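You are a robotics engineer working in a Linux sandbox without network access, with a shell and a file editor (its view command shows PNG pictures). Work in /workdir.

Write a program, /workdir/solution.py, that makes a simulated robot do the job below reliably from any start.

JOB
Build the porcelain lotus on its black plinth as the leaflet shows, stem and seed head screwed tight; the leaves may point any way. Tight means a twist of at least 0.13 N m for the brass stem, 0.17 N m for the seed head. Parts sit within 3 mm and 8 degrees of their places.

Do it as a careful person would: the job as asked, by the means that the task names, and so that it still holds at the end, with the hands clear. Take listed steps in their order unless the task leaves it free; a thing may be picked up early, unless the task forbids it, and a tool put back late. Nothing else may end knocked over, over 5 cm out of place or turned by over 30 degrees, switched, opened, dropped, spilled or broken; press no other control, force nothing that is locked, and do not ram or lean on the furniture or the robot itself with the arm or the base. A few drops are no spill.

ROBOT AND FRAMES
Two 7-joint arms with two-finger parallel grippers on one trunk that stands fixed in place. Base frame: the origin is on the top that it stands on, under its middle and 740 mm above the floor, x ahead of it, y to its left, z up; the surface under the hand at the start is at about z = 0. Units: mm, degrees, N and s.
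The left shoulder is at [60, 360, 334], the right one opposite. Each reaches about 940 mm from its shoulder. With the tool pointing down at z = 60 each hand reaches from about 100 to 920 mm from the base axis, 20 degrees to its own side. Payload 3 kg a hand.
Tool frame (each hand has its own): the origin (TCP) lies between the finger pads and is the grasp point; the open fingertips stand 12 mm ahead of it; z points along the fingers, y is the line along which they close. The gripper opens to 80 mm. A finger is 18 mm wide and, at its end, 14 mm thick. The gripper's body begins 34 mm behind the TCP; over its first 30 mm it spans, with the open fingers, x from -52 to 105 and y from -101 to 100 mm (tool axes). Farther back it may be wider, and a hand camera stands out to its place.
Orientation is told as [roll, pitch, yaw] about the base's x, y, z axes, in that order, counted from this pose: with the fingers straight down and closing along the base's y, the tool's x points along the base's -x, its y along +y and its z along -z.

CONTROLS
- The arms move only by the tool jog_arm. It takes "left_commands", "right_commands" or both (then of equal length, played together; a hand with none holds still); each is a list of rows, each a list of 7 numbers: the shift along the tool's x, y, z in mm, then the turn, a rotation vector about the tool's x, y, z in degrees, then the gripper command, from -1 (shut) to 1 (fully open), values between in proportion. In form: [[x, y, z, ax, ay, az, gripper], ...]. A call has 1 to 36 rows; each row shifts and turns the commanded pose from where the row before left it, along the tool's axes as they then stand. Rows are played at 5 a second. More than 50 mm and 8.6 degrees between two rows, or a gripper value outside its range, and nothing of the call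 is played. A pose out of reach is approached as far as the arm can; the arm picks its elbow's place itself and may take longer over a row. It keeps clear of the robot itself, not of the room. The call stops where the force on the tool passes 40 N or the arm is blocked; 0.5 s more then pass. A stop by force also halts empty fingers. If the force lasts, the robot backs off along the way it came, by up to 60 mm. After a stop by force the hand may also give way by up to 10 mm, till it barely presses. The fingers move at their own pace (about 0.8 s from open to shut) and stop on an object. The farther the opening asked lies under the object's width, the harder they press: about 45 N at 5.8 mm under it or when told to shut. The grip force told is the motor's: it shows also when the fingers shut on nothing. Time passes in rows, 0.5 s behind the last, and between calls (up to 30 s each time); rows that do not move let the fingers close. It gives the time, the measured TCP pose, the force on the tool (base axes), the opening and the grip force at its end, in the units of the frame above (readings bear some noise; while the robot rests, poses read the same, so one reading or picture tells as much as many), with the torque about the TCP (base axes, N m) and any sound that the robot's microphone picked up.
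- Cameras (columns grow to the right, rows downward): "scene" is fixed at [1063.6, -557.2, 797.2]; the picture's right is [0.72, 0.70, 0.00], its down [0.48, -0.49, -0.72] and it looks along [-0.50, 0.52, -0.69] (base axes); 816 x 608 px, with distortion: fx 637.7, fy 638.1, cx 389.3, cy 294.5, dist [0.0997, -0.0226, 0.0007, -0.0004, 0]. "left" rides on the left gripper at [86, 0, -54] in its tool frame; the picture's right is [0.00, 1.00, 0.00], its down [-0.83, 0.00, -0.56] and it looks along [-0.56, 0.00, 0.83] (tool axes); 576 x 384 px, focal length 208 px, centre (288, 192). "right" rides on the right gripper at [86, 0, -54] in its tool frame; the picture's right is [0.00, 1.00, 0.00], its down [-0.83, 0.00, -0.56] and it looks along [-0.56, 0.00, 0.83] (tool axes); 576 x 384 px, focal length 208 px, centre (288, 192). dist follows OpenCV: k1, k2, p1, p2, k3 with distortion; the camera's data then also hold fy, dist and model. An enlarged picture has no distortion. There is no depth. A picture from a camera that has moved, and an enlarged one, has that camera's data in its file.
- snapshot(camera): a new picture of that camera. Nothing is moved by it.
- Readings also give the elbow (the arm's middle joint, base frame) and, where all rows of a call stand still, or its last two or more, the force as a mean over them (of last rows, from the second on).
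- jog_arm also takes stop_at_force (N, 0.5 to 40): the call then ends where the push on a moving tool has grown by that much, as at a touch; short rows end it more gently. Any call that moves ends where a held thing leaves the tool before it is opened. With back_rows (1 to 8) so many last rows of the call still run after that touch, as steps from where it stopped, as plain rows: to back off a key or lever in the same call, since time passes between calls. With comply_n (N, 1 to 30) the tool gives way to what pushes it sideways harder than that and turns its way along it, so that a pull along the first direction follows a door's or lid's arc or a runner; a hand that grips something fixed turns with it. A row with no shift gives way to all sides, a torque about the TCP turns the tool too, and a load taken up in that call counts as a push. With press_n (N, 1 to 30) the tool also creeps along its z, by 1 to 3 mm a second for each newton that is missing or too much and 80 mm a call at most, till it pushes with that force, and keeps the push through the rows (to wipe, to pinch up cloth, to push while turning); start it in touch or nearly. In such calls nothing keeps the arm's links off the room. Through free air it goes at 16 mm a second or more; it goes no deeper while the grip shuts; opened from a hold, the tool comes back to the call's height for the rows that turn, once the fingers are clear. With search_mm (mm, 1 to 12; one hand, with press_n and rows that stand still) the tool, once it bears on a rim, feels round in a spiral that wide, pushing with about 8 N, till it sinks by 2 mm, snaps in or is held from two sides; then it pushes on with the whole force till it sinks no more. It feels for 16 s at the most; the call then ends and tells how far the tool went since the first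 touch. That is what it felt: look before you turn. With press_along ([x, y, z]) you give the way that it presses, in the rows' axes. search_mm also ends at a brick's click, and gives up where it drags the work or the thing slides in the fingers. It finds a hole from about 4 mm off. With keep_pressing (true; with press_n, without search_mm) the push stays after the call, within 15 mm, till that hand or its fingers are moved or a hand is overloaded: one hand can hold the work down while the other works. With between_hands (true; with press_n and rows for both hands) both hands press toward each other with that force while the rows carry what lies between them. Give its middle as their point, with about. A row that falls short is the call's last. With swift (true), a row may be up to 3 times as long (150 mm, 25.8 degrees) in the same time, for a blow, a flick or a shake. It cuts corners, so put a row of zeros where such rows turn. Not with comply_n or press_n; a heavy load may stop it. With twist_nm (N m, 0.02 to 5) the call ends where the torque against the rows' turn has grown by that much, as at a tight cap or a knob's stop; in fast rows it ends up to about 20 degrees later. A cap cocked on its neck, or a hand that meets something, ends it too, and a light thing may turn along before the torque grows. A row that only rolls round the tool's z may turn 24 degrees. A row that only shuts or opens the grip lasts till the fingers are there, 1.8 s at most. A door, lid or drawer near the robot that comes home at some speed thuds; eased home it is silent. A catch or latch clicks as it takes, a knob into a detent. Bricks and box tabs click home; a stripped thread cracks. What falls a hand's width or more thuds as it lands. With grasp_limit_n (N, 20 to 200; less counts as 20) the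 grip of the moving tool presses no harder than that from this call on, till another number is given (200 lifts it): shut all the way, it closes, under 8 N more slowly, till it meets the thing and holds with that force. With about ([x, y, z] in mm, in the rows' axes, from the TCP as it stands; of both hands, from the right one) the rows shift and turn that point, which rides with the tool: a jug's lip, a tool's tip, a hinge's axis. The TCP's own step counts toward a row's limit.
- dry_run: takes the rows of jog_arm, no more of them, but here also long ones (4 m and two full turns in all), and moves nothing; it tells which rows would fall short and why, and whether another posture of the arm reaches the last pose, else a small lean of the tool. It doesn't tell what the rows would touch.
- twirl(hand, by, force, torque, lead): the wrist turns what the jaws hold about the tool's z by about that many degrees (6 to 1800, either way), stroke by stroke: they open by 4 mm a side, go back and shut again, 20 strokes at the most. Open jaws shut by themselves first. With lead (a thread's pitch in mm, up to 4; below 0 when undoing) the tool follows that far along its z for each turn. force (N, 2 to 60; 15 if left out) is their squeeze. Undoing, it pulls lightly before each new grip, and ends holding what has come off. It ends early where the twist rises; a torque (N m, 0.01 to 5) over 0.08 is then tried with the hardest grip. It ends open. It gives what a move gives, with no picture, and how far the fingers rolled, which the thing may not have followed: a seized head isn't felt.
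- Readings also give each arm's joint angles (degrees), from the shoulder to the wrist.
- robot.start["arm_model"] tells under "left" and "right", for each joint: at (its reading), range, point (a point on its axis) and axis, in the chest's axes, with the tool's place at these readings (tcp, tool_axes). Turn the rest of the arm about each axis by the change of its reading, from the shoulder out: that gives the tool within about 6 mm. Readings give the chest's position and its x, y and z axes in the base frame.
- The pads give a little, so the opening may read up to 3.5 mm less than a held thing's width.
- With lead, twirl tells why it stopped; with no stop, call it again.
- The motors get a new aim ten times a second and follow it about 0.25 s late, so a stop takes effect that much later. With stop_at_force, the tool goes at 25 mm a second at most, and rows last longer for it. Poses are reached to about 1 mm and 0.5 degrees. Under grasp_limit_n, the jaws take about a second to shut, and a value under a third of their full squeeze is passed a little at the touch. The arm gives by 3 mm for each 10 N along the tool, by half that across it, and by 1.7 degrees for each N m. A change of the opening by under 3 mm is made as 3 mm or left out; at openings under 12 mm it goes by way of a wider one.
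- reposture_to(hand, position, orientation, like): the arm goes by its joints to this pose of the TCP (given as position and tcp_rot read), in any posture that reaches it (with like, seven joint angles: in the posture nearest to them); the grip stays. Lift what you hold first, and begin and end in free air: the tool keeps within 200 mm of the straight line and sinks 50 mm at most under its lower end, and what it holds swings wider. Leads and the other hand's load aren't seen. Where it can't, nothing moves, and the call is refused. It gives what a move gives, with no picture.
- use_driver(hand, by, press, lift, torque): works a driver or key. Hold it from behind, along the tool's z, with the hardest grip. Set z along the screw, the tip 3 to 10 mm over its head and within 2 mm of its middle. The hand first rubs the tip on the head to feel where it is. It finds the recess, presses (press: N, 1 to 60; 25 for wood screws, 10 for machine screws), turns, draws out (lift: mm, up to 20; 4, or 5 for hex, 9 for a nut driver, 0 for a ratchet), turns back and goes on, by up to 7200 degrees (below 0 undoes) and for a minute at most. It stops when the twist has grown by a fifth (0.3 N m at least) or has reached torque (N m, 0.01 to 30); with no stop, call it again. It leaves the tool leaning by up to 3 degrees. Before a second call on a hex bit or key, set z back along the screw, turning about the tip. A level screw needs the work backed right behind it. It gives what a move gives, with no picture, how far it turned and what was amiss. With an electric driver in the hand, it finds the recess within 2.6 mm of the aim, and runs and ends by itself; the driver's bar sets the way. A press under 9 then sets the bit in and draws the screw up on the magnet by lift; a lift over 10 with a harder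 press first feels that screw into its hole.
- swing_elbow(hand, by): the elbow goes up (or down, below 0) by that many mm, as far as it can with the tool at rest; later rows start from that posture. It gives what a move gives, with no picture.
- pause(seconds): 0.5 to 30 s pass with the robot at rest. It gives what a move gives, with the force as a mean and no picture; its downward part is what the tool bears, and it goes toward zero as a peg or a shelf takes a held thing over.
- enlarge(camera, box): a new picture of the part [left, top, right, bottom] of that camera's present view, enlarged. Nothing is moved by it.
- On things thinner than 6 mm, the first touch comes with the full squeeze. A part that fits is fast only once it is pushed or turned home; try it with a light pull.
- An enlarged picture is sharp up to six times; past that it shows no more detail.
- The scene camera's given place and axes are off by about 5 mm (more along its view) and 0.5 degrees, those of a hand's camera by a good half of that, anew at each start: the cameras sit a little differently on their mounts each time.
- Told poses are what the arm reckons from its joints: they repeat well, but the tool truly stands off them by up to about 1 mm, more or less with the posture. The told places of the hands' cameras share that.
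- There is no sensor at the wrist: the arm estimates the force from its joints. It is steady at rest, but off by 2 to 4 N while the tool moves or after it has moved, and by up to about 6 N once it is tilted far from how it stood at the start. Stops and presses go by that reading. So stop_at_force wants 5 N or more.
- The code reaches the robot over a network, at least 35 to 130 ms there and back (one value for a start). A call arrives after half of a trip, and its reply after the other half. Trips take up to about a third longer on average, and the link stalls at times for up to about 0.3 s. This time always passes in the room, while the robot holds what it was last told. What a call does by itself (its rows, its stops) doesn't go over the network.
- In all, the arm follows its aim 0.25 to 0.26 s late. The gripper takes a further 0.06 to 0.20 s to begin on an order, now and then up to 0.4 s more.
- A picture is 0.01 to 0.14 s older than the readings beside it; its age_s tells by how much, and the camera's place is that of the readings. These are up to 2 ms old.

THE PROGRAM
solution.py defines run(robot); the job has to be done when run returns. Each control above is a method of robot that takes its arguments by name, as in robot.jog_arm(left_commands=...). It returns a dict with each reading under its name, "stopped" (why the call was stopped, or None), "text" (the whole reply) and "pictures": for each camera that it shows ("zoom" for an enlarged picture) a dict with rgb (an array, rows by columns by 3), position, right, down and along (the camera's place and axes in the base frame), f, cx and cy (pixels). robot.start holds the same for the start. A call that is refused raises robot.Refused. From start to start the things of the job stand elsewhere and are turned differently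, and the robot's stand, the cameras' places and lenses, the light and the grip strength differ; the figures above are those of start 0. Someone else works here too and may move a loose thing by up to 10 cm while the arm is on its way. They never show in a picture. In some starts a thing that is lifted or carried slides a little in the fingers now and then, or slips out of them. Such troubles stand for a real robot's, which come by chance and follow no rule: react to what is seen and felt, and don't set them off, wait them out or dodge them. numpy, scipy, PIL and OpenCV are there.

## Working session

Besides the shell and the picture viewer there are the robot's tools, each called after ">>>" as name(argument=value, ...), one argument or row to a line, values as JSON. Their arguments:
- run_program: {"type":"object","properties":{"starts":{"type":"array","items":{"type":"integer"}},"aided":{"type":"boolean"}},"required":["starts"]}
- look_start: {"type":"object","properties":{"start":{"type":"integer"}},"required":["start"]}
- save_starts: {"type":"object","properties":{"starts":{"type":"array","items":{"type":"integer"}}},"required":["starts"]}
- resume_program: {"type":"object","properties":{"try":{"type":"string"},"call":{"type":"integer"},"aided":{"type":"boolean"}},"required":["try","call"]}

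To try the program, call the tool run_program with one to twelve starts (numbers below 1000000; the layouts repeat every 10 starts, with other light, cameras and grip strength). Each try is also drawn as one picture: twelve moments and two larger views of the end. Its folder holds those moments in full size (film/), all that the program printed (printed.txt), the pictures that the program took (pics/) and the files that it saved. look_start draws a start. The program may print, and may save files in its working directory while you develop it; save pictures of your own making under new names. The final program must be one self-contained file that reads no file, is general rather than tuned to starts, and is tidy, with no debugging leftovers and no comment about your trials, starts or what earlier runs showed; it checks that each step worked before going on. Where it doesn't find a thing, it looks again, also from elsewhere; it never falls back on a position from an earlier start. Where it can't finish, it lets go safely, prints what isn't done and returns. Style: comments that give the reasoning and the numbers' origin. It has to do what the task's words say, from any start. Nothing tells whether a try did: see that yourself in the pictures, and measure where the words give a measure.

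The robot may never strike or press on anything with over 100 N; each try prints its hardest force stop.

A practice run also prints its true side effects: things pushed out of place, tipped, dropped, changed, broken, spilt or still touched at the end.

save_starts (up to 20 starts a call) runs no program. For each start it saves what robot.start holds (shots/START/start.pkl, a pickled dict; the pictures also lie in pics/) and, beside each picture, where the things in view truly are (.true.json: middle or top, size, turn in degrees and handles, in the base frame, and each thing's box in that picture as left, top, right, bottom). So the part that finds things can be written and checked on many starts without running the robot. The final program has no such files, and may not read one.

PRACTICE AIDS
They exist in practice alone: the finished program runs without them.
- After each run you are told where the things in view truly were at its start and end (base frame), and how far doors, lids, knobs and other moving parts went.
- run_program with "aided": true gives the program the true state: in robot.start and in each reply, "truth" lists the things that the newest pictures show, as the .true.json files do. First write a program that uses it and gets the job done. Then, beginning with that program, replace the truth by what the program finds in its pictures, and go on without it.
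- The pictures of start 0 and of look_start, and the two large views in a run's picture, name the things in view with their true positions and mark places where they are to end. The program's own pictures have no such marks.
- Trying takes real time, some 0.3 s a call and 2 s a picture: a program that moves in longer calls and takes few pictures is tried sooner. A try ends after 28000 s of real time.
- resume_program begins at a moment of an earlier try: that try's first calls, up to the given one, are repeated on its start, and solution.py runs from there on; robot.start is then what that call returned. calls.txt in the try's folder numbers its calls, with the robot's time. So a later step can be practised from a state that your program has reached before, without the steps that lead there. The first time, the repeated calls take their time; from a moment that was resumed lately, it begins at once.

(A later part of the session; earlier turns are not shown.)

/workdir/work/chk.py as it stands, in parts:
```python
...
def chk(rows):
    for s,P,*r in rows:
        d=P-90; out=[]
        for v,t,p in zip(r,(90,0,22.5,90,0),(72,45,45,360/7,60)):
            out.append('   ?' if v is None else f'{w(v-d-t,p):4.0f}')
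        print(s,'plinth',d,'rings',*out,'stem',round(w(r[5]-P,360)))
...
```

```bash
cd /workdir/work; sed -n 1270,1590p ../solution.py
```

```text
            hand.rise()         # the plinth may have been moved
            hand.move((np.array([500, 330 * hand.side, TRAVEL + 60]), steep))
            self.other(hand).to_lookout(lookout)
            self.find_plinth(self.other(hand), self.other(hand).survey())
            self.other(hand).to_lookout()
        raise Setback('the top of the stem is not to be seen')

    def feel_foot(self, hand):
        """Touches the stud beside the foot's hole, which tells how far the stem hangs from the hand."""
        p, R = hand.p, hand.R
        hand.move((p + 6.5 * R[:, 1], R))
        if not hand.go((hand.p - 22 * UP, R), stop_at_force=7):
            hand.held.place = hand.held.at(STUD_TOP - hand.held.moved(hand.p, hand.R).place[2])
        hand.move((hand.p + 8 * UP, R), (p * [1, 1, 0] + (hand.p[2] + 8) * UP, R))

    def lowest_base(self, hand):
        """How low the held part can be brought: onto its seat, unless the stem's tip meets the
        hand or the hand meets the parts below before that."""
        kind = hand.held.kind
        if kind in TURNS:
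            return self.level + TURNS[kind] * LEAD - 0.5 * (kind is SEED_HEAD)
        body = (hand_points(hand.width) - hand.held.place) @ hand.held.axes
        radius, below = np.hypot(body[:, 0], body[:, 1]), self.stack[-1].kind
        tops = self.level + (below.top - below.height) * (below is not STEM)
        outside, overhead = body[radius > kind.size, 2].min(), body[radius < 6, 2].min(initial=TIP_TOP)
        return max(self.level, tops + 4 - outside, TIP_TOP + 4 - overhead)

    def peck(self, hand, p, R, ledge, spread):
        """Lowers the held part, whose underside is at z = 0 for the TCP place p, past this ledge. Where
        it catches there, it is lifted and tried again in a spiral. Gives the p at which it went by."""
        lowest, above = self.lowest_base(hand), ledge + 4
        for offset in PECKS:
            tried = p + spread * offset
            hand.settle(tried + above * UP, R)
            arrived = hand.go((tried + (lowest - 3 * (hand.held.kind in TURNS)) * UP, R), stop_at_force=7)
            base = hand.p[2] - p[2]
            if arrived or base < max((ledge + lowest) / 2, ledge - 7):
                return tried
            above = base + 3
            hand.move((hand.p + 3 * UP, R))
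            if hand.held.kind is STEM:      # each touch swings it a little between the pads
                p, R = self.aim(hand)

    def thread(self, hand):
        """Brings the held part down over the stud or the stem. These take it only from about 1 mm
        off, and the stem's shoulder from half that."""
        kind = hand.held.kind
        top = TIP_TOP if self.stack else STUD_TOP
        for _ in range(3):
            self.approach(hand, top)
            if kind is STEM:
                self.feel_foot(hand)
            p, R = self.aim(hand)
            passed = self.peck(hand, p, R, top, 1)
            if passed is not None and kind not in TURNS and hand.p[2] - p[2] > SHOULDER - 2.5:
                passed = self.peck(hand, passed, R, SHOULDER, 0.45)
            if passed is not None:
                return
            hand.move((hand.p * [1, 1, 0] + (p[2] + top + 12) * UP, R), step=10)
        raise Setback(f'the {kind.name} does not go on')

    def put_on(self, hand, part, survey, avoid):
        """A loose part slides the rest of its way down the stem; a threaded one is turned till it holds."""
        kind = part.kind
        self.pick_up(hand, part, survey, avoid)
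        self.thread(hand)
        if kind in TURNS:
            self.plinth.place = hand.held.moved(hand.p, hand.R).place * [1, 1, 0]
            hand.swivel(self.plinth.place, FIRST_TURN, FIRST_TURN * LEAD / 360)
        hand.let_go()

    def push_down(self, hand, leaf):
        """The blade's weight may wedge a leaf on the stem. The fingers straddle the stem and push on
        the hub, with the hand laid so flat that the camera stays beside the stem."""
        R, out, hand.opening = attitude(90 * hand.side, 72), heading(90 * hand.side), 30.0
        hand.come_down(self.plinth.at(leaf.place[2] + leaf.kind.top + 22) + 5 * out, R, 70 * out)
        hand.grip(13)
        hand.go((self.plinth.at(self.level + leaf.kind.top + 14) + 5 * out, R), stop_at_force=7)
        hand.move((hand.p + 6 * UP, R))
        hand.rise()

    def side_view(self, hand, wanted):
        """A view of the plinth and the stem, in which heights show against the plinth."""
        R = turn([1, 0, 0], -30 * hand.side) @ attitude(0, 20)
        hand.opening = 80.0
        hand.move((self.plinth.place + [-20, 230 * hand.side, 370] - R @ hand.lens_place, R))
        return hand.zoom(np.vstack([self.plinth.points, wanted.points, self.plinth.at(TIP_TOP + 25)]), 12)

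    def on_stem(self, hand, kind):
        """The pose of such a part on the stem, at its level or above, if this hand sees it there."""
        self.other(hand).to_lookout()
        view = self.side_view(hand, Part(kind, self.plinth.at(self.level), np.eye(3)))
        if not self.fit_plinth(view, self.plinth.place):
            any(self.find_plinth(*pair) for pair in self.surveys(LOOKOUTS[0]).items())
            raise Setback('the plinth is no longer where it was')
        heights = np.arange(self.level - 6, self.level + 14 if kind in TURNS else TIP_TOP, 1.5)
        places = self.plinth.place + grid(steps(1, 1), [0], heights)[:, None]
        sag = turn([0, 1, 0], 4.5 * (kind in LEAVES))       # as far as the bore's play lets a blade droop
        pose = best_pose(kind.shape[::2], [view], places, spins(kind.period, 4) @ sag, 1.2)
        pose = refine(kind.shape, [view], *pose, np.eye(3)[::2], UP if kind.period else ())
        if kind in PETAL_YAWS:          # the rings above lean with the leaves
            pose = refine(kind.shape, [view], *pose, np.eye(3)[::2], np.eye(3))
        if Part(kind, *pose).score([view]) > SURE:
            return Part(kind, *pose)

    def inspect(self, first, kind):
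        """What one hand does not see on the stem, the other may."""
        for hand in (first, self.other(first)):
            try:
                part = self.on_stem(hand, kind)
                if part:
                    return part
            except self.mishaps as mishap:
                print(mishap)

    def turn_ring(self, hand, ring, degrees):
        """Turns a seated ring clockwise. The smallest is taken by two tips. The stem keeps the hand
        from the others' hubs, so the fingers go down on both sides of one petal and take it along."""
        kind, (hand.opening, beyond, over, pitch) = ring.kind, NUDGES[ring.kind]
        if kind is SMALLEST:
            hand.come_down(ring.at(kind.top + 25), attitude(wrap(ring.yaw + 90, kind.period)))
            hand.move((ring.at(kind.top + over), hand.R), stop_at_force=8)
            hand.grip(0, grasp_limit_n=GRIPS[kind].force)
            hand.roll(degrees)
            hand.let_go()
            return
        yaw = wrap(ring.yaw - degrees / 2, kind.period) + degrees / 2       # ahead, where the leaves tip the rings
        tip, R = ring.at(kind.top) + (kind.reach + beyond) * heading(yaw), attitude(yaw, pitch)
        play = np.sign(degrees) * np.degrees(1.4 / kind.reach)              # between a finger and the petal
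        hand.come_down(tip + 14 * UP, R)
        hand.go((tip + over * UP, R), step=1.4, stop_at_force=6)
        hand.move((hand.p + UP, R))
        hand.swivel(ring.place, degrees + play)
        hand.swivel(ring.place, -play)
        hand.rise()

    def true_up(self, hand):
        """Sees to it that the rings are turned as in the leaflet, which shows best from above.
        A ring takes along those that lie on it, so the lowest wrong one comes first."""
        kinds = [part.kind for part in self.stack if part.kind in RINGS] or [SEPALS]
        for _ in range(3 + 2 * len(kinds)):
            hand.opening = 80.0
            hand.move(hand.camera_at(self.plinth.at(TRAVEL + 125), 34))
            view = hand.zoom(self.plinth.at(self.level), kinds[0].reach + 10)
            errors = [(ring, wrap(ring.yaw - self.wanted_yaw(ring.kind), ring.kind.period))
                      for ring in rings_from_above(view, kinds, self.plinth.at(self.level))]
            wrong = [(ring, error) for ring, error in errors if abs(error) > 4]
            if not wrong:
                return
            self.turn_ring(hand, *wrong[0])
        print(f'The {wrong[0][0].kind.name} may be left turned wrongly')

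    # ------------------------------------------------ screwing

    def hold_plinth(self, hand):
        """The plinth is loose and would turn along. Both fingertips press on it, far apart, with the
        hand lying low under the other one: near the middle, or as near as the petals let the camera."""
        hand.opening, known = 68.0, self.plinth.place
        hand.move((self.plinth.at(210) + 150 * heading(90 * hand.side), attitude(90 * hand.side, 69)))
        if not self.fit_plinth(hand.zoom(self.plinth.points, 25), known):
            raise Setback('the plinth is no longer where it was')
        if np.linalg.norm(self.plinth.place - known) < 9:       # within what this view can tell
            self.plinth.place = known
        yaw, near = 80 * hand.side + wrap(self.plinth.yaw - 80 * hand.side, 90), 55 if self.stack else 28
        way_in = (150, 170), (95, 80), (near, 49)       # distance from the stem and height: under the petals
        hand.move(*[(self.plinth.at(z) + r * heading(yaw), attitude(yaw, 69)) for r, z in way_in])
        hand.outward = 58 * heading(yaw) + 90 * UP      # back the same way, clear of the leaves
        hand.go((hand.p - 14 * UP, hand.R), step=1.4, stop_at_force=8)
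        self.keep_pressing(hand, hand.reply)

    def keep_pressing(self, hand, reply):
        """Takes up the push on the plinth unless this reply shows it: an overload ends it."""
        for _ in range(4):
            if reply[hand.name + '_force'][2] > 0.7 * PUSH:
                return
            hand.play([[0] * 6] * 6, press_n=PUSH, press_along=[float(v) for v in -UP @ hand.R], keep_pressing=True)
            reply = hand.reply
        raise Setback('the plinth cannot be held')

    def stroke(self, hand, part, degrees, sink):
        """Grips the part from above, turns it, and looks where it then stands. A hand that followed
        every small shift would walk the plinth along, so it keeps to its place while it can."""
        grip, R = GRIPS[part.kind], attitude(135 - 85 * hand.side)      # 270 degrees from joint 7's other end
        hand.settle(part.at(grip.height), R)
        self.keep_pressing(self.other(hand), hand.reply)
        hand.grip(0, grasp_limit_n=FIRM)
        if abs(hand.width - grip.width) > 4:
            raise Setback(f'the jaws did not close on the {part.kind.name}')
        hand.roll(degrees, sink)
        hand.grip(grip.width + 14)
        hand.roll(-degrees)
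        seen = hand.look_at(Part(part.kind, part.at(-sink), part.axes))
        if np.hypot(*(seen.place - part.place)[:2]) > 3.5:
            return hand.centre_on(seen)
        seen.place[:2] = part.place[:2]
        return seen

    def screw(self, hand, kind, height):
        """Screws the part down by this height, and then tight."""
        helper, grip, R = self.other(hand), GRIPS[kind], attitude(135 - 85 * hand.side)
        self.hold_plinth(helper)
        part = Part(kind, self.plinth.at(self.level + height), np.eye(3))
        hand.opening = grip.width + 30
        hand.move((aloft(part.place) + 10 * UP, R))
        hand.move((part.at(grip.height), R), stop_at_force=10)
        part = hand.centre_on(part)
        degrees = 360 * height / LEAD + 25      # the pads lose a little on each stroke
        count = int(np.ceil(degrees / 270))
        for _ in range(count):
            part = self.stroke(hand, part, degrees / count, height / count)
        if kind is STEM:
            hand.rise()
            known, self.plinth.place = self.plinth.place, part.place * [1, 1, 0]
            if np.linalg.norm(self.plinth.place - known) > 4:       # it has slid, and may have turned as well
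                self.release_plinth(helper)
                self.hold_plinth(helper)
            self.tighten_foot(hand, self.plinth.place, helper.split(helper.R)[0] + 180 * hand.side + 12)
        else:
            self.tighten_head(hand, part)
            hand.rise()
        self.release_plinth(helper)

    def release_plinth(self, hand):
        hand.move((hand.p + 12 * UP, hand.R))
        hand.let_go()

    def tighten_foot(self, hand, post, yaw):
        """The pads slip on the 8 mm rod at about the twist asked for; on the 24 mm foot they give more."""
        R = attitude(yaw, 68)
        p, back = post + (PLINTH_TOP + 16) * UP + 6.5 * heading(yaw), 45 * heading(yaw)
        hand.opening = 36.0
        hand.move((aloft(p + 2.7 * back), R), (p + back + 40 * UP, R), (p + back, R))
        hand.move((p + back / 20, R), stop_at_force=12)
        for _ in range(3):
            hand.settle(p, R)
            self.keep_pressing(self.other(hand), hand.reply)
            hand.grip(0, grasp_limit_n=FIRM)
            if abs(hand.width - 24) > 4 or not hand.swivel(post, 24):
                raise Setback("the jaws do not turn the stem's foot")
            hand.grip(36)
        hand.move((p, R), (p + back, R), (p + back + 40 * UP, R), (aloft(p + 2.7 * back), R))

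    def tighten_head(self, hand, head):
        """The wrist's torque is too rough a gauge. The head is tight, and the stem with it, once the
        seeds hardly follow while the pads slip round it. A stroke is shorter than the 51 degrees from
        seed to seed, so that they tell the turn, and so that the slipping does not drag the plinth."""
        for _ in range(30):
            before, head = head, self.stroke(hand, head, 40, 0)
            if wrap(before.yaw - head.yaw - 20, SEED_HEAD.period) + 20 < 8:
                return
        raise Setback('the seed head does not come tight')

    # ------------------------------------------------ the whole

    def add(self, kind):
        """Puts the next part on. After each attempt, what is seen on the stem decides how to go on."""
        hand, part, avoid = self.hands[0], None, []
        for _ in range(8):
            done = kind not in TURNS
            try:
                if part is None:
                    hand, loose, survey = self.find(kind)
                    if kind in RINGS and loose.place[2] < self.level - 40:
                        self.true_up(hand)      # only now, as a ring that slips out may turn the one below
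                    self.put_on(hand, loose, survey, avoid)
                elif kind not in TURNS and part.place[2] > SHOULDER - 8:        # it has caught on the thread
                    self.put_on(hand, part, self.surveys(LOOKOUTS[0])[hand], avoid)
                elif kind in LEAVES:
                    self.push_down(hand, part)
                elif kind not in TURNS:     # nothing on the smooth rod can hold it up, so the other hand looks
                    hand = self.other(hand)
                if kind in TURNS:
                    height = part.place[2] - self.level + 0.5 if part else (TURNS[kind] - FIRST_TURN / 360) * LEAD
                    if kind is SEED_HEAD and height > 3:        # the rings are still loose
                        self.true_up(hand)
                    self.screw(hand, kind, max(height, 0))
                    done = True
            except self.mishaps as mishap:
                print(mishap)
                self.clear_hands()
            if self.plinth is None:
                break
            part = self.inspect(hand, kind)
            if done and part and abs(part.place[2] - self.level) < (2.5 if kind in TURNS else 4):
                self.stack.append(part)
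                return
        raise Setback(f'the {kind.name} could not be brought to its place')

    def clear_hands(self):
        """Puts down what is held and takes both hands out of the way, whatever happens meanwhile."""
        for hand in 3 * self.hands:
            try:
                if hand.held:
                    self.put_back(hand)
                elif hand.reply[hand.name + '_force'][2] > 0.5 * PUSH:
                    self.release_plinth(hand)
                if hand.p[2] < TRAVEL - 5:
                    hand.let_go()
                hand.to_lookout()
            except self.mishaps as mishap:
                print(mishap)

    def build(self):
        for hand in self.hands:
            hand.calibrate()
        for kind in ORDER:
            self.add(kind)


def run(robot):
    lotus = Lotus(robot)
    try:
        lotus.build()
    except lotus.mishaps as reason:
        print('Stopped:', reason)
        print('Not done:', ', '.join(kind.name for kind in ORDER[len(lotus.stack):]))
    lotus.clear_hands()
```

>>> run_program(
  starts=[240,241,242,243,244,245,246,247,248,249,257,251],
  aided=false,
)

```text
start 240: the program ran to its end; ended at 901 s after 668 calls; force stops 0; side effects: none; picture: runs/041_start240/film.png
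truly, at the start (base frame, mm): lotus plinth middle [470.0, -10.0, 21.0], turned 90.0 degrees; stem bead middle [699.0, -288.0, 9.0], turned -77.0 degrees; large lotus leaf middle [611.0, -338.0, 17.0], turned -93.0 degrees; stem bead middle [488.0, -414.0, 19.0], turned -119.0 degrees; small lotus leaf middle [515.0, -329.0, 17.0], turned -87.0 degrees; stem bead middle [495.0, -228.0, 19.0], turned 89.0 degrees; sepal ring middle [395.0, -416.0, 16.0], turned -170.0 degrees; widest petal ring middle [371.0, 353.0, 32.0], turned -42.0 degrees; wide petal ring middle [620.0, 231.0, 30.0], turned 99.0 degrees; narrow petal ring middle [590.0, 387.0, 26.0], turned 85.0 degrees; smallest petal ring middle [500.0, 213.0, 22.0], turned 89.0 degrees; brass stem middle [400.0, -236.0, 101.0], turned 179.0 degrees; seed head middle [405.0, 214.0, 23.0], turned 179.0 degrees; stem board middle [498.0, -308.0, 10.0], turned 89.0 degrees; petal board middle [521.0, 287.0, 5.0], turned 89.0 degrees
truly, at the end (base frame, mm): lotus plinth middle [470.0, -10.0, 21.0], turned 89.0 degrees; stem bead middle [469.0, -10.0, 119.0], turned -45.0 degrees; large lotus leaf middle [517.0, -12.0, 71.0], turned -2.0 degrees; stem bead middle [470.0, -10.0, 87.0], turned -103.0 degrees; small lotus leaf middle [505.0, -12.0, 103.0], turned -2.0 degrees; stem bead middle [470.0, -11.0, 55.0], turned 87.0 degrees; sepal ring middle [466.0, -9.0, 134.0], turned 158.0 degrees; widest petal ring middle [469.0, -10.0, 162.0], turned -46.0 degrees; wide petal ring middle [469.0, -10.0, 175.0], turned 111.0 degrees; narrow petal ring middle [469.0, -8.0, 186.0], turned 87.0 degrees; smallest petal ring middle [469.0, -10.0, 197.0], turned 57.0 degrees; brass stem middle [470.0, -10.0, 121.0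], turned -159.0 degrees; seed head middle [470.0, -10.0, 213.0], turned -158.0 degrees; petal board middle [521.0, 287.0, 5.0], turned 89.0 degrees; stem board middle [498.0, -308.0, 10.0], turned 89.0 degrees
the small leaf slipped out
the narrow ring is no longer where it was

start 241: the program ran to its end; ended at 860 s after 679 calls; force stops 0; side effects: none; picture: runs/041_start241/film.png
truly, at the start (base frame, mm): lotus plinth middle [470.0, -10.0, 21.0], turned 90.0 degrees; stem bead middle [620.0, -220.0, 19.0], turned 90.0 degrees; large lotus leaf middle [609.0, -326.0, 17.0], turned -92.0 degrees; stem bead middle [432.0, -355.0, 19.0], turned 125.0 degrees; small lotus leaf middle [513.0, -320.0, 17.0], turned -86.0 degrees; stem bead middle [490.0, -220.0, 19.0], turned 90.0 degrees; sepal ring middle [382.0, -416.0, 16.0], turned 93.0 degrees; widest petal ring middle [397.0, 389.0, 32.0], turned 162.0 degrees; wide petal ring middle [611.0, 232.0, 30.0], turned 96.0 degrees; narrow petal ring middle [593.0, 393.0, 26.0], turned -163.0 degrees; smallest petal ring middle [490.0, 220.0, 22.0], turned 86.0 degrees; brass stem middle [395.0, -230.0, 101.0], turned 180.0 degrees; seed head middle [395.0, 226.0, 23.0], turned 176.0 degrees; petal board middle [515.0, 293.0, 5.0], turned 86.0 degrees; stem board middle [495.0, -300.0, 10.0], turned 90.0 degrees; lotus leaflet middle [169.0, 2.0, 133.0], turned 93.0 degrees
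truly, at the end (base frame, mm): lotus plinth middle [470.0, -15.0, 21.0], turned 89.0 degrees; stem bead middle [470.0, -14.0, 55.0], turned 66.0 degrees; large lotus leaf middle [517.0, -18.0, 71.0], turned -4.0 degrees; stem bead middle [470.0, -14.0, 87.0], turned -179.0 degrees; small lotus leaf middle [506.0, -16.0, 103.0], turned -3.0 degrees; stem bead middle [470.0, -14.0, 119.0], turned 87.0 degrees; sepal ring middle [469.0, -12.0, 134.0], turned 86.0 degrees; widest petal ring middle [470.0, -15.0, 162.0], turned 179.0 degrees; wide petal ring middle [470.0, -14.0, 174.0], turned 112.0 degrees; narrow petal ring middle [467.0, -15.0, 186.0], turned -168.0 degrees; smallest petal ring middle [469.0, -14.0, 197.0], turned 60.0 degrees; brass stem middle [470.0, -15.0, 121.0], turned -158.0 degrees; seed head middle [470.0, -15.0, 213.0], turned -161.0 degrees; petal board middle [515.0, 293.0, 5.0], turned 86.0 degrees; stem board middle [495.0, -300.0, 10.0], turned 90.0 degrees
the large leaf is no longer where it was

start 242: the program ran to its end; ended at 794 s after 635 calls; force stops 0; side effects: none; picture: runs/041_start242/film.png
truly, at the start (base frame, mm): lotus plinth middle [470.0, 40.0, 21.0], turned 90.0 degrees; stem bead middle [620.0, -170.0, 19.0], turned 90.0 degrees; large lotus leaf middle [609.0, -276.0, 17.0], turned -92.0 degrees; stem bead middle [555.0, -170.0, 19.0], turned 90.0 degrees; small lotus leaf middle [513.0, -270.0, 17.0], turned -86.0 degrees; stem bead middle [490.0, -170.0, 19.0], turned 90.0 degrees; sepal ring middle [413.0, -347.0, 16.0], turned -122.0 degrees; widest petal ring middle [400.0, 386.0, 32.0], turned 79.0 degrees; wide petal ring middle [601.0, 289.0, 30.0], turned 99.0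 degrees; narrow petal ring middle [631.0, 412.0, 26.0], turned -168.0 degrees; smallest petal ring middle [481.0, 271.0, 22.0], turned 89.0 degrees; brass stem middle [395.0, -180.0, 101.0], turned 180.0 degrees; seed head middle [386.0, 273.0, 23.0], turned 179.0 degrees; petal board middle [502.0, 346.0, 5.0], turned 89.0 degrees; stem board middle [495.0, -250.0, 10.0], turned 90.0 degrees
truly, at the end (base frame, mm): lotus plinth middle [470.0, 41.0, 21.0], turned 89.0 degrees; stem bead middle [470.0, 41.0, 87.0], turned 85.0 degrees; large lotus leaf middle [517.0, 37.0, 71.0], turned -5.0 degrees; stem bead middle [469.0, 42.0, 119.0], turned 85.0 degrees; small lotus leaf middle [506.0, 39.0, 103.0], turned -5.0 degrees; stem bead middle [471.0, 42.0, 55.0], turned 88.0 degrees; sepal ring middle [467.0, 39.0, 134.0], turned -129.0 degrees; widest petal ring middle [470.0, 42.0, 162.0], turned 89.0 degrees; wide petal ring middle [470.0, 41.0, 175.0], turned 110.0 degrees; narrow petal ring middle [468.0, 41.0, 186.0], turned -169.0 degrees; smallest petal ring middle [470.0, 42.0, 197.0], turned 57.0 degrees; brass stem middle [470.0, 41.0, 121.0], turned -158.0 degrees; seed head middle [470.0, 41.0, 213.0], turned -159.0 degrees; petal board middle [502.0, 346.0, 5.0], turned 89.0 degrees; stem board middle [495.0, -250.0, 10.0], turned 90.0 degrees

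start 243: the program ran to its end; ended at 937 s after 717 calls; force stops 0; side effects: none; picture: runs/041_start243/film.png
truly, at the start (base frame, mm): lotus plinth middle [470.0, -10.0, 21.0], turned 90.0 degrees; stem bead middle [620.0, -220.0, 19.0], turned 90.0 degrees; large lotus leaf middle [608.0, -327.0, 17.0], turned -92.0 degrees; stem bead middle [587.0, -439.0, 9.0], turned 1.0 degrees; small lotus leaf middle [512.0, -321.0, 17.0], turned -86.0 degrees; stem bead middle [490.0, -220.0, 19.0], turned 90.0 degrees; sepal ring middle [408.0, -397.0, 16.0], turned -92.0 degrees; widest petal ring middle [380.0, 388.0, 32.0], turned -177.0 degrees; wide petal ring middle [595.0, 225.0, 30.0], turned 100.0 degrees; narrow petal ring middle [569.0, 432.0, 17.0], turned 72.0 degrees; smallest petal ring middle [475.0, 205.0, 22.0], turned 90.0 degrees; brass stem middle [395.0, -230.0, 101.0], turned 180.0 degrees; seed head middle [544.0, 342.0, 23.0], turned 116.0 degrees; stem board middle [495.0, -300.0, 10.0], turned 90.0 degrees; petal board middle [495.0, 280.0, 5.0], turned 90.0 degrees
truly, at the end (base frame, mm): lotus plinth middle [469.0, -10.0, 21.0], turned 90.0 degrees; stem bead middle [469.0, -10.0, 87.0], turned 122.0 degrees; large lotus leaf middle [516.0, -13.0, 71.0], turned -4.0 degrees; stem bead middle [468.0, -10.0, 119.0], turned 146.0 degrees; small lotus leaf middle [504.0, -12.0, 103.0], turned -2.0 degrees; stem bead middle [469.0, -10.0, 55.0], turned 91.0 degrees; sepal ring middle [466.0, -13.0, 134.0], turned -122.0 degrees; widest petal ring middle [468.0, -10.0, 162.0], turned 180.0 degrees; wide petal ring middle [468.0, -10.0, 175.0], turned 112.0 degrees; narrow petal ring middle [468.0, -8.0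, 186.0], turned 89.0 degrees; smallest petal ring middle [468.0, -10.0, 197.0], turned 60.0 degrees; brass stem middle [469.0, -10.0, 121.0], turned -158.0 degrees; seed head middle [469.0, -10.0, 213.0], turned 139.0 degrees; stem board middle [495.0, -300.0, 10.0], turned 90.0 degrees; petal board middle [495.0, 280.0, 5.0], turned 90.0 degrees
the large leaf slipped out
the sepal ring slipped out

start 244: the program ran to its end; ended at 829 s after 655 calls; force stops 0; side effects: none; picture: runs/041_start244/film.png
truly, at the start (base frame, mm): lotus plinth middle [470.0, -10.0, 21.0], turned 90.0 degrees; stem bead middle [620.0, -220.0, 19.0], turned 90.0 degrees; large lotus leaf middle [609.0, -326.0, 17.0], turned -92.0 degrees; stem bead middle [555.0, -220.0, 19.0], turned 90.0 degrees; small lotus leaf middle [513.0, -320.0, 17.0], turned -86.0 degrees; stem bead middle [490.0, -220.0, 19.0], turned 90.0 degrees; sepal ring middle [425.0, -383.0, 16.0], turned -69.0 degrees; widest petal ring middle [400.0, 373.0, 32.0], turned -63.0 degrees; wide petal ring middle [615.0, 249.0, 30.0], turned 103.0 degrees; narrow petal ring middle [544.0, 456.0, 16.0], turned 98.0 degrees; smallest petal ring middle [496.0, 223.0, 22.0], turned 93.0 degrees; brass stem middle [395.0, -230.0, 101.0], turned 180.0 degrees; seed head middle [402.0, 219.0, 23.0], turned -177.0 degrees; petal board middle [513.0, 299.0, 5.0], turned 93.0 degrees; stem board middle [495.0, -300.0, 10.0], turned 90.0 degrees
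truly, at the end (base frame, mm): lotus plinth middle [470.0, -10.0, 21.0], turned 90.0 degrees; stem bead middle [470.0, -10.0, 55.0], turned 77.0 degrees; large lotus leaf middle [517.0, -12.0, 71.0], turned -4.0 degrees; stem bead middle [469.0, -10.0, 119.0], turned 85.0 degrees; small lotus leaf middle [505.0, -11.0, 103.0], turned -2.0 degrees; stem bead middle [470.0, -10.0, 87.0], turned 85.0 degrees; sepal ring middle [470.0, -12.0, 134.0], turned -55.0 degrees; widest petal ring middle [469.0, -10.0, 162.0], turned -44.0 degrees; wide petal ring middle [469.0, -10.0, 175.0], turned 113.0 degrees; narrow petal ring middle [469.0, -8.0, 186.0], turned 88.0 degrees; smallest petal ring middle [469.0, -9.0, 197.0], turned 60.0 degrees; brass stem middle [470.0, -10.0, 121.0], turned -157.0 degrees; seed head middle [470.0, -10.0, 213.0], turned -154.0 degrees; petal board middle [513.0, 299.0, 5.0], turned 93.0 degrees; stem board middle [495.0, -300.0, 10.0], turned 90.0 degrees
the large leaf is no longer where it was

start 245: the program ran to its end; ended at 841 s after 659 calls; force stops 0; side effects: none; picture: runs/041_start245/film.png
truly, at the start (base frame, mm): lotus plinth middle [470.0, -10.0, 21.0], turned 90.0 degrees; stem bead middle [620.0, -411.0, 19.0], turned -144.0 degrees; large lotus leaf middle [609.0, -326.0, 17.0], turned -92.0 degrees; stem bead middle [555.0, -220.0, 19.0], turned 90.0 degrees; small lotus leaf middle [513.0, -320.0, 17.0], turned -86.0 degrees; stem bead middle [490.0, -220.0, 19.0], turned 90.0 degrees; sepal ring middle [423.0, -416.0, 16.0], turned -57.0 degrees; widest petal ring middle [392.0, 345.0, 32.0], turned -157.0 degrees; wide petal ring middle [615.0, 238.0, 30.0], turned 101.0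 degrees; narrow petal ring middle [598.0, 389.0, 26.0], turned 158.0 degrees; smallest petal ring middle [495.0, 217.0, 22.0], turned 91.0 degrees; brass stem middle [395.0, -230.0, 101.0], turned 180.0 degrees; seed head middle [400.0, 215.0, 23.0], turned -179.0 degrees; petal board middle [514.0, 292.0, 5.0], turned 91.0 degrees; stem board middle [495.0, -300.0, 10.0], turned 90.0 degrees
truly, at the end (base frame, mm): lotus plinth middle [468.0, -9.0, 21.0], turned 90.0 degrees; stem bead middle [467.0, -9.0, 119.0], turned -135.0 degrees; large lotus leaf middle [515.0, -13.0, 71.0], turned -4.0 degrees; stem bead middle [468.0, -9.0, 87.0], turned 85.0 degrees; small lotus leaf middle [503.0, -13.0, 103.0], turned -6.0 degrees; stem bead middle [469.0, -9.0, 55.0], turned 91.0 degrees; sepal ring middle [469.0, -12.0, 134.0], turned -54.0 degrees; widest petal ring middle [468.0, -9.0, 162.0], turned -138.0 degrees; wide petal ring middle [468.0, -9.0, 175.0], turned 111.0 degrees; narrow petal ring middle [466.0, -8.0, 186.0], turned 139.0 degrees; smallest petal ring middle [468.0, -9.0, 197.0], turned 58.0 degrees; brass stem middle [468.0, -9.0, 121.0], turned -158.0 degrees; seed head middle [468.0, -9.0, 213.0], turned -156.0 degrees; petal board middle [514.0, 292.0, 5.0], turned 91.0 degrees; stem board middle [495.0, -300.0, 10.0], turned 90.0 degrees

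start 246: the program ran to its end; ended at 855 s after 637 calls; force stops 0; side effects: none; picture: runs/041_start246/film.png
truly, at the start (base frame, mm): lotus plinth middle [470.0, 40.0, 21.0], turned 90.0 degrees; stem bead middle [620.0, -170.0, 19.0], turned 90.0 degrees; large lotus leaf middle [608.0, -277.0, 17.0], turned -92.0 degrees; stem bead middle [555.0, -170.0, 19.0], turned 90.0 degrees; small lotus leaf middle [512.0, -271.0, 17.0], turned -86.0 degrees; stem bead middle [490.0, -170.0, 19.0], turned 90.0 degrees; sepal ring middle [400.0, -350.0, 16.0], turned -57.0 degrees; widest petal ring middle [351.0, 420.0, 29.0], turned -151.0 degrees; wide petal ring middle [624.0, 299.0, 30.0], turned 101.0 degrees; narrow petal ring middle [617.0, 430.0, 26.0], turned 79.0 degrees; smallest petal ring middle [504.0, 277.0, 22.0], turned 91.0 degrees; brass stem middle [395.0, -180.0, 101.0], turned 180.0 degrees; seed head middle [409.0, 275.0, 23.0], turned -179.0 degrees; petal board middle [523.0, 352.0, 5.0], turned 91.0 degrees; stem board middle [495.0, -250.0, 10.0], turned 90.0 degrees
truly, at the end (base frame, mm): lotus plinth middle [470.0, 39.0, 21.0], turned 89.0 degrees; stem bead middle [470.0, 40.0, 87.0], turned 86.0 degrees; large lotus leaf middle [517.0, 36.0, 71.0], turned -3.0 degrees; small lotus leaf middle [505.0, 38.0, 103.0], turned -4.0 degrees; stem bead middle [471.0, 40.0, 55.0], turned 93.0 degrees; sepal ring middle [471.0, 37.0, 134.0], turned -57.0 degrees; widest petal ring middle [470.0, 39.0, 162.0], turned -137.0 degrees; wide petal ring middle [470.0, 40.0, 175.0], turned 110.0 degrees; narrow petal ring middle [470.0, 42.0, 186.0], turned 86.0 degrees; smallest petal ring middle [470.0, 40.0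, 197.0], turned 59.0 degrees; brass stem middle [470.0, 39.0, 121.0], turned -157.0 degrees; seed head middle [470.0, 39.0, 213.0], turned -156.0 degrees; petal board middle [523.0, 352.0, 5.0], turned 91.0 degrees; stem board middle [495.0, -250.0, 10.0], turned 90.0 degrees

start 247: the program ran to its end; ended at 1002 s after 786 calls; force stops 0; side effects: none; picture: runs/041_start247/film.png
truly, at the start (base frame, mm): lotus plinth middle [470.0, -10.0, 21.0], turned 90.0 degrees; stem bead middle [403.0, -445.0, 9.0], turned -5.0 degrees; large lotus leaf middle [608.0, -327.0, 17.0], turned -92.0 degrees; stem bead middle [471.0, -406.0, 19.0], turned -91.0 degrees; small lotus leaf middle [512.0, -321.0, 17.0], turned -86.0 degrees; stem bead middle [490.0, -220.0, 19.0], turned 90.0 degrees; sepal ring middle [405.0, -342.0, 16.0], turned 90.0 degrees; widest petal ring middle [417.0, 433.0, 24.0], turned 164.0 degrees; wide petal ring middle [595.0, 225.0, 30.0], turned 100.0 degrees; narrow petal ring middle [595.0, 366.0, 26.0], turned -59.0 degrees; smallest petal ring middle [419.0, 299.0, 22.0], turned 99.0 degrees; brass stem middle [395.0, -230.0, 101.0], turned 180.0 degrees; seed head middle [346.0, 299.0, 23.0], turned 57.0 degrees; stem board middle [495.0, -300.0, 10.0], turned 90.0 degrees; petal board middle [495.0, 280.0, 5.0], turned 90.0 degrees
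truly, at the end (base frame, mm): lotus plinth middle [470.0, -10.0, 21.0], turned 90.0 degrees; stem bead middle [469.0, -10.0, 119.0], turned -174.0 degrees; large lotus leaf middle [517.0, -13.0, 71.0], turned -3.0 degrees; stem bead middle [470.0, -10.0, 87.0], turned -78.0 degrees; small lotus leaf middle [505.0, -13.0, 103.0], turned -6.0 degrees; stem bead middle [470.0, -10.0, 55.0], turned 94.0 degrees; sepal ring middle [472.0, -9.0, 134.0], turned 16.0 degrees; widest petal ring middle [469.0, -10.0, 162.0], turned 178.0 degrees; wide petal ring middle [469.0, -10.0, 175.0], turned 110.0 degrees; narrow petal ring middle [471.0, -10.0, 186.0], turned -16.0 degrees; smallest petal ring middle [469.0, -9.0, 197.0], turned 118.0 degrees; brass stem middle [470.0, -10.0, 121.0], turned -159.0 degrees; seed head middle [470.0, -10.0, 213.0], turned 108.0 degrees; stem board middle [495.0, -300.0, 10.0], turned 90.0 degrees; petal board middle [495.0, 280.0, 5.0], turned 90.0 degrees
the sepal ring slipped out
the narrow ring slipped out
the jaws did not close on the seed head
the left arm is at its limits

start 248: the program ran to its end; ended at 873 s after 670 calls; force stops 0; side effects: none; picture: runs/041_start248/film.png
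truly, at the start (base frame, mm): lotus plinth middle [470.0, -10.0, 21.0], turned 90.0 degrees; stem bead middle [672.0, -370.0, 9.0], turned -10.0 degrees; large lotus leaf middle [608.0, -327.0, 17.0], turned -92.0 degrees; stem bead middle [555.0, -220.0, 19.0], turned 90.0 degrees; small lotus leaf middle [512.0, -321.0, 17.0], turned -86.0 degrees; stem bead middle [423.0, -434.0, 9.0], turned 176.0 degrees; sepal ring middle [405.0, -342.0, 16.0], turned 90.0 degrees; widest petal ring middle [424.0, 381.0, 32.0], turned 98.0 degrees; wide petal ring middle [610.0, 236.0, 30.0], turned 102.0 degrees; narrow petal ring middle [659.0, 382.0, 26.0], turned -119.0 degrees; smallest petal ring middle [560.0, 367.0, 22.0], turned -171.0 degrees; brass stem middle [395.0, -230.0, 101.0], turned 180.0 degrees; seed head middle [215.0, 303.0, 13.0], turned -70.0 degrees; stem board middle [495.0, -300.0, 10.0], turned 90.0 degrees; petal board middle [509.0, 288.0, 5.0], turned 92.0 degrees; lotus leaflet middle [190.0, -10.0, 133.0], turned 90.0 degrees
truly, at the end (base frame, mm): lotus plinth middle [470.0, -10.0, 21.0], turned 90.0 degrees; stem bead middle [469.0, -10.0, 119.0], turned -23.0 degrees; large lotus leaf middle [517.0, -12.0, 71.0], turned -3.0 degrees; stem bead middle [470.0, -10.0, 87.0], turned 86.0 degrees; small lotus leaf middle [503.0, -23.0, 103.0], turned -20.0 degrees; stem bead middle [471.0, -10.0, 55.0], turned 105.0 degrees; sepal ring middle [469.0, -7.0, 134.0], turned 89.0 degrees; widest petal ring middle [470.0, -9.0, 162.0], turned 90.0 degrees; wide petal ring middle [470.0, -10.0, 175.0], turned 112.0 degrees; narrow petal ring middle [469.0, -11.0, 186.0], turned -115.0 degrees; smallest petal ring middle [470.0, -9.0, 197.0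], turned 178.0 degrees; brass stem middle [470.0, -10.0, 121.0], turned -158.0 degrees; seed head middle [470.0, -10.0, 213.0], turned -48.0 degrees; petal board middle [509.0, 288.0, 5.0], turned 92.0 degrees; stem board middle [495.0, -300.0, 10.0], turned 90.0 degrees
the right arm is at its limits

start 249: the program ran to its end; ended at 819 s after 642 calls; force stops 1, the hardest at 40 N; side effects: none; picture: runs/041_start249/film.png
truly, at the start (base frame, mm): lotus plinth middle [470.0, -10.0, 21.0], turned 90.0 degrees; stem bead middle [699.0, -323.0, 9.0], turned -72.0 degrees; large lotus leaf middle [608.0, -327.0, 17.0], turned -92.0 degrees; stem bead middle [555.0, -220.0, 19.0], turned 90.0 degrees; small lotus leaf middle [512.0, -321.0, 17.0], turned -86.0 degrees; stem bead middle [521.0, -402.0, 19.0], turned -126.0 degrees; sepal ring middle [409.0, -404.0, 16.0], turned -56.0 degrees; widest petal ring middle [374.0, 336.0, 32.0], turned -167.0 degrees; wide petal ring middle [595.0, 225.0, 30.0], turned 100.0 degrees; narrow petal ring middle [607.0, 361.0, 26.0], turned 111.0 degrees; smallest petal ring middle [475.0, 205.0, 22.0], turned 90.0 degrees; brass stem middle [395.0, -230.0, 101.0], turned 180.0 degrees; seed head middle [380.0, 205.0, 23.0], turned 180.0 degrees; stem board middle [495.0, -300.0, 10.0], turned 90.0 degrees; petal board middle [495.0, 280.0, 5.0], turned 90.0 degrees; lotus leaflet middle [186.0, -5.0, 133.0], turned 90.0 degrees
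truly, at the end (base frame, mm): lotus plinth middle [470.0, -10.0, 21.0], turned 90.0 degrees; stem bead middle [469.0, -10.0, 119.0], turned -43.0 degrees; large lotus leaf middle [517.0, -12.0, 71.0], turned -2.0 degrees; stem bead middle [470.0, -10.0, 87.0], turned 83.0 degrees; small lotus leaf middle [506.0, -13.0, 103.0], turned -5.0 degrees; stem bead middle [471.0, -10.0, 55.0], turned -89.0 degrees; sepal ring middle [471.0, -12.0, 134.0], turned -53.0 degrees; widest petal ring middle [470.0, -10.0, 162.0], turned 180.0 degrees; wide petal ring middle [470.0, -10.0, 175.0], turned 112.0 degrees; narrow petal ring middle [470.0, -8.0, 186.0], turned 90.0 degrees; smallest petal ring middle [470.0, -9.0, 197.0], turned 61.0 degrees; brass stem middle [470.0, -10.0, 121.0], turned -157.0 degrees; seed head middle [470.0, -10.0, 213.0], turned -158.0 degrees; stem board middle [495.0, -300.0, 10.0], turned 90.0 degrees; petal board middle [495.0, 280.0, 5.0], turned 90.0 degrees
the left hand did not get through: stopped in row 2 (right hand): the force on the tool passed its limit at 40 N (the readings are from after the stop); the commanded pose is now the measured one

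start 257: the program ran to its end; ended at 822 s after 640 calls; force stops 0; side effects: none; picture: runs/041_start257/film.png
truly, at the start (base frame, mm): lotus plinth middle [470.0, -10.0, 21.0], turned 90.0 degrees; stem bead middle [403.0, -445.0, 9.0], turned -5.0 degrees; large lotus leaf middle [609.0, -326.0, 17.0], turned -92.0 degrees; stem bead middle [471.0, -406.0, 19.0], turned -91.0 degrees; small lotus leaf middle [513.0, -320.0, 17.0], turned -86.0 degrees; stem bead middle [490.0, -220.0, 19.0], turned 90.0 degrees; sepal ring middle [405.0, -342.0, 16.0], turned 90.0 degrees; widest petal ring middle [417.0, 433.0, 24.0], turned 164.0 degrees; wide petal ring middle [595.0, 225.0, 30.0], turned 100.0 degrees; narrow petal ring middle [595.0, 366.0, 26.0], turned -59.0 degrees; smallest petal ring middle [419.0, 299.0, 22.0], turned 99.0 degrees; brass stem middle [395.0, -230.0, 101.0], turned 180.0 degrees; seed head middle [346.0, 299.0, 23.0], turned 57.0 degrees; stem board middle [495.0, -300.0, 10.0], turned 90.0 degrees; petal board middle [495.0, 280.0, 5.0], turned 90.0 degrees; lotus leaflet middle [190.0, -10.0, 133.0], turned 90.0 degrees
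truly, at the end (base frame, mm): lotus plinth middle [470.0, -9.0, 21.0], turned 90.0 degrees; stem bead middle [470.0, -9.0, 55.0], turned -179.0 degrees; large lotus leaf middle [517.0, -12.0, 71.0], turned -3.0 degrees; stem bead middle [470.0, -9.0, 87.0], turned -74.0 degrees; small lotus leaf middle [505.0, -11.0, 103.0], turned -3.0 degrees; stem bead middle [469.0, -9.0, 119.0], turned 87.0 degrees; sepal ring middle [469.0, -6.0, 134.0], turned 87.0 degrees; widest petal ring middle [470.0, -9.0, 162.0], turned -179.0 degrees; wide petal ring middle [470.0, -9.0, 175.0], turned 112.0 degrees; narrow petal ring middle [470.0, -11.0, 186.0], turned -65.0 degrees; smallest petal ring middle [469.0, -9.0, 197.0], turned 60.0 degrees; brass stem middle [470.0, -9.0, 121.0], turned -157.0 degrees; seed head middle [470.0, -9.0, 213.0], turned 79.0 degrees; stem board middle [495.0, -300.0, 10.0], turned 90.0 degrees; petal board middle [495.0, 280.0, 5.0], turned 90.0 degrees

start 251: the program ran to its end; ended at 855 s after 656 calls; force stops 0; side effects: none; picture: runs/041_start251/film.png
truly, at the start (base frame, mm): lotus plinth middle [470.0, -10.0, 21.0], turned 90.0 degrees; stem bead middle [620.0, -220.0, 19.0], turned 90.0 degrees; large lotus leaf middle [609.0, -326.0, 17.0], turned -92.0 degrees; stem bead middle [432.0, -355.0, 19.0], turned 125.0 degrees; small lotus leaf middle [513.0, -320.0, 17.0], turned -86.0 degrees; stem bead middle [490.0, -220.0, 19.0], turned 90.0 degrees; sepal ring middle [382.0, -416.0, 16.0], turned 93.0 degrees; widest petal ring middle [397.0, 389.0, 32.0], turned 162.0 degrees; wide petal ring middle [611.0, 232.0, 30.0], turned 96.0 degrees; narrow petal ring middle [593.0, 393.0, 26.0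], turned -163.0 degrees; smallest petal ring middle [490.0, 220.0, 22.0], turned 86.0 degrees; brass stem middle [395.0, -230.0, 101.0], turned 180.0 degrees; seed head middle [395.0, 226.0, 23.0], turned 176.0 degrees; stem board middle [495.0, -300.0, 10.0], turned 90.0 degrees; petal board middle [515.0, 293.0, 5.0], turned 86.0 degrees
truly, at the end (base frame, mm): lotus plinth middle [471.0, -9.0, 21.0], turned 89.0 degrees; stem bead middle [471.0, -9.0, 87.0], turned 93.0 degrees; large lotus leaf middle [518.0, -13.0, 71.0], turned -4.0 degrees; small lotus leaf middle [506.0, -11.0, 103.0], turned -5.0 degrees; stem bead middle [471.0, -8.0, 55.0], turned 91.0 degrees; sepal ring middle [470.0, -6.0, 134.0], turned 86.0 degrees; widest petal ring middle [470.0, -9.0, 162.0], turned 178.0 degrees; wide petal ring middle [470.0, -9.0, 175.0], turned 111.0 degrees; narrow petal ring middle [468.0, -9.0, 186.0], turned -170.0 degrees; smallest petal ring middle [470.0, -8.0, 197.0], turned 58.0 degrees; brass stem middle [471.0, -9.0, 121.0], turned -158.0 degrees; seed head middle [471.0, -9.0, 213.0], turned -161.0 degrees; petal board middle [515.0, 293.0, 5.0], turned 86.0 degrees; stem board middle [495.0, -300.0, 10.0], turned 90.0 degrees
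the small leaf slipped out
```

```bash
cd /workdir/work; cat chk.py; python - <<'E'
from chk import chk
chk([(240,89,158,-46,111,87,57,-159),(241,89,86,179,112,-168,60,-158),(242,89,-129,89,110,-169,57,-158),(243,90,-122,180,112,89,60,-158),(244,90,-55,-44,113,88,60,-157),(245,90,-54,-138,111,139,58,-158),(246,89,-57,-137,110,86,59,-157),(247,90,16,178,110,-16,118,-159),(248,90,89,90,112,-115,178,-158),(249,90,-53,180,112,90,61,-157),(257,90,87,-179,112,-65,60,-157),(251,89,86,178,111,-170,58,-158)])
E
ls ../runs/041_start246 ../runs/041_start246/film; grep -n "passed its limit" ../runs/041_start249/calls.txt | cut -c1-300
```

```text
# start, plinth yaw, sepal, widest, wide, narrow, smallest, stem
import sys
def w(a,p): return (a+p/2)%p-p/2
def chk(rows):
    for s,P,*r in rows:
        d=P-90; out=[]
        for v,t,p in zip(r,(90,0,22.5,90,0),(72,45,45,360/7,60)):
            out.append('   ?' if v is None else f'{w(v-d-t,p):4.0f}')
        print(s,'plinth',d,'rings',*out,'stem',round(w(r[5]-P,360)))
if __name__=='__main__':
    chk([(110,75,143,-61,97,75,44,-174),(111,89,None,179,112,-168,60,-158),(112,87,-131,88,109,-170,56,-161),(113,90,-126,179,112,91,58,-158),
    (114,85,-60,-51,107,84,54,-162),(115,89,-56,-138,110,139,59,-159),(116,90,-59,-138,110,86,58,-157),(117,89,88,179,112,-115,59,-158),(118,90,88,90,113,-114,121,-157),(119,88,-56,179,112,90,59,-159)])
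240 plinth -1 rings   -3    0   -0   -2   -2 stem 112
241 plinth -1 rings   -3    0    0    0    1 stem 113
242 plinth -1 rings   -2    0   -2   -1   -2 stem 113
243 plinth 0 rings    4    0   -0   -1    0 stem 112
244 plinth 0 rings   -1    1    0   -2    0 stem 113
245 plinth 0 rings    0   -3   -2   -2   -2 stem 112
246 plinth -1 rings   -2   -1   -2   -3    0 stem 114
247 plinth 0 rings   -2   -2   -2   -3   -2 stem 111
248 plinth 0 rings   -1    0   -0    1   -2 stem 112
249 plinth 0 rings    1    0   -0    0    1 stem 113
257 plinth 0 rings   -3    1   -0   -1    0 stem 113
251 plinth -1 rings   -3   -1   -0   -2   -1 stem 113
../runs/041_start246:
calls.txt
film
film.png
pics
printed.txt
solution.py

../runs/041_start246/film:
00_0s.png
01_33s.png
02_70s.png
03_105s.png
04_154s.png
05_222s.png
06_275s.png
07_383s.png
08_525s.png
09_647s.png
10_756s.png
11_855s.png
```

View /workdir/runs/041_start246/film.png

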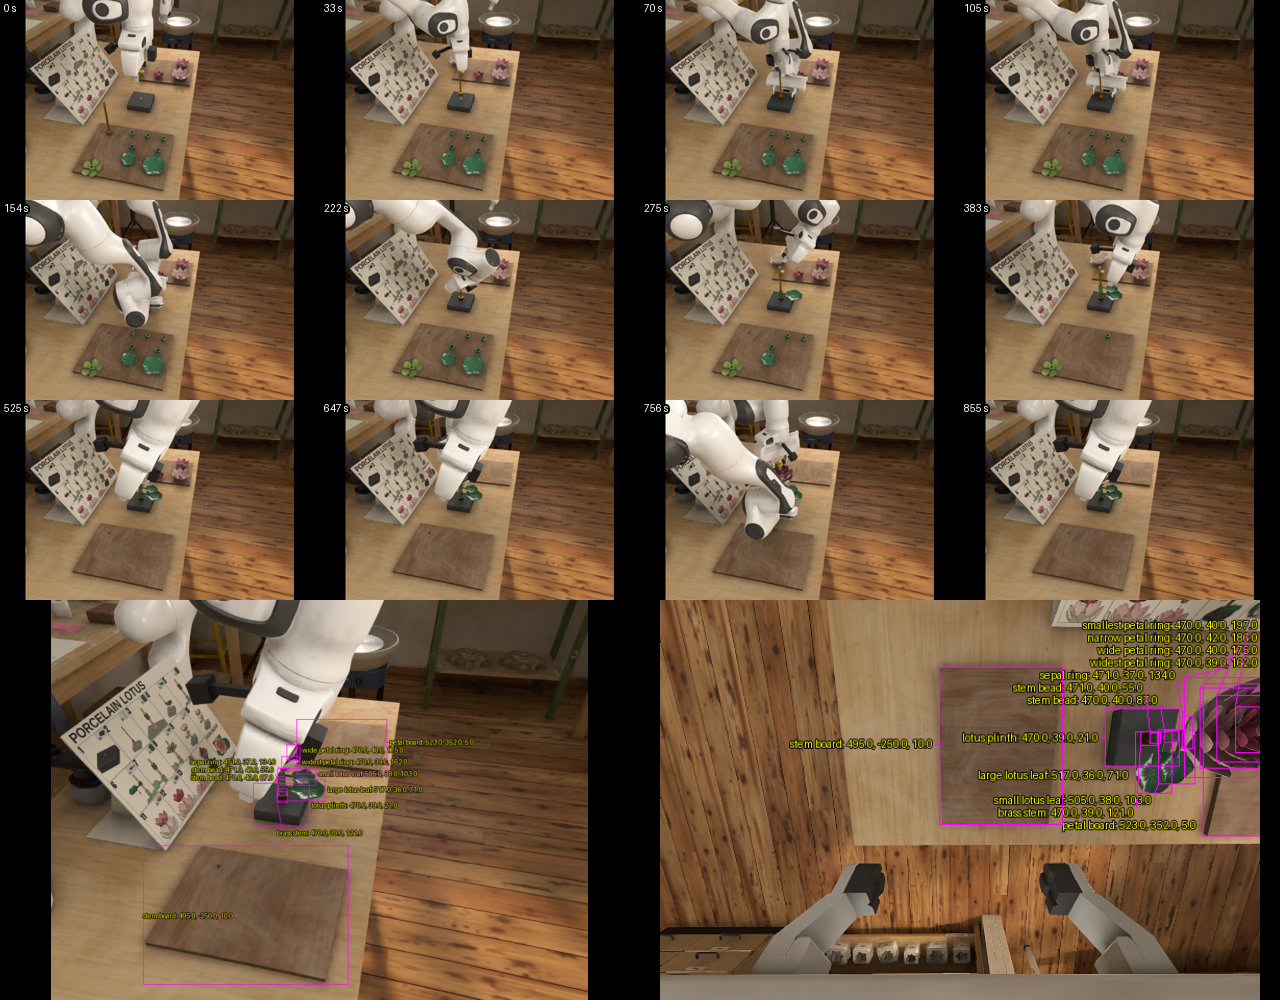

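```bash
cd /workdir/work; cat showp.py; for s in 246 251 249; do ls ../runs/041_start$s/pics/*.png | tail -2; done; tail -5 ../runs/041_start249/calls.txt | cut -c1-250; grep -n -i "stop" ../runs/041_start249/calls.txt | grep -v stop_at_force | cut -c1-250 | head
```

```text
import sys,glob,cv2,numpy as np
run,s=sys.argv[1],sys.argv[2]; ns=sys.argv[3:]
ims=[]
for n in ns:
    f=glob.glob(f'/workdir/runs/{run}_start{s}/pics/{int(n):03d}_*.png')[0]
    im=cv2.imread(f); im=cv2.resize(im,(330,220),interpolation=cv2.INTER_AREA)
    cv2.putText(im,n,(3,14),0,0.5,(0,255,255),1); ims.append(im)
while len(ims)%5: ims.append(np.zeros_like(ims[0]))
cv2.imwrite('a.png',np.vstack([np.hstack(ims[i:i+5]) for i in range(0,len(ims),5)]))
../runs/041_start246/pics/682_zoom.png
../runs/041_start246/pics/691_zoom.png
../runs/041_start251/pics/700_zoom.png
../runs/041_start251/pics/710_zoom.png
../runs/041_start249/pics/684_zoom.png
../runs/041_start249/pics/694_zoom.png
638 809.9 s jog_arm
639 813.3 s jog_arm
640 815.8 s jog_arm
641 816.2 s enlarge
642 818.8 s jog_arm
```

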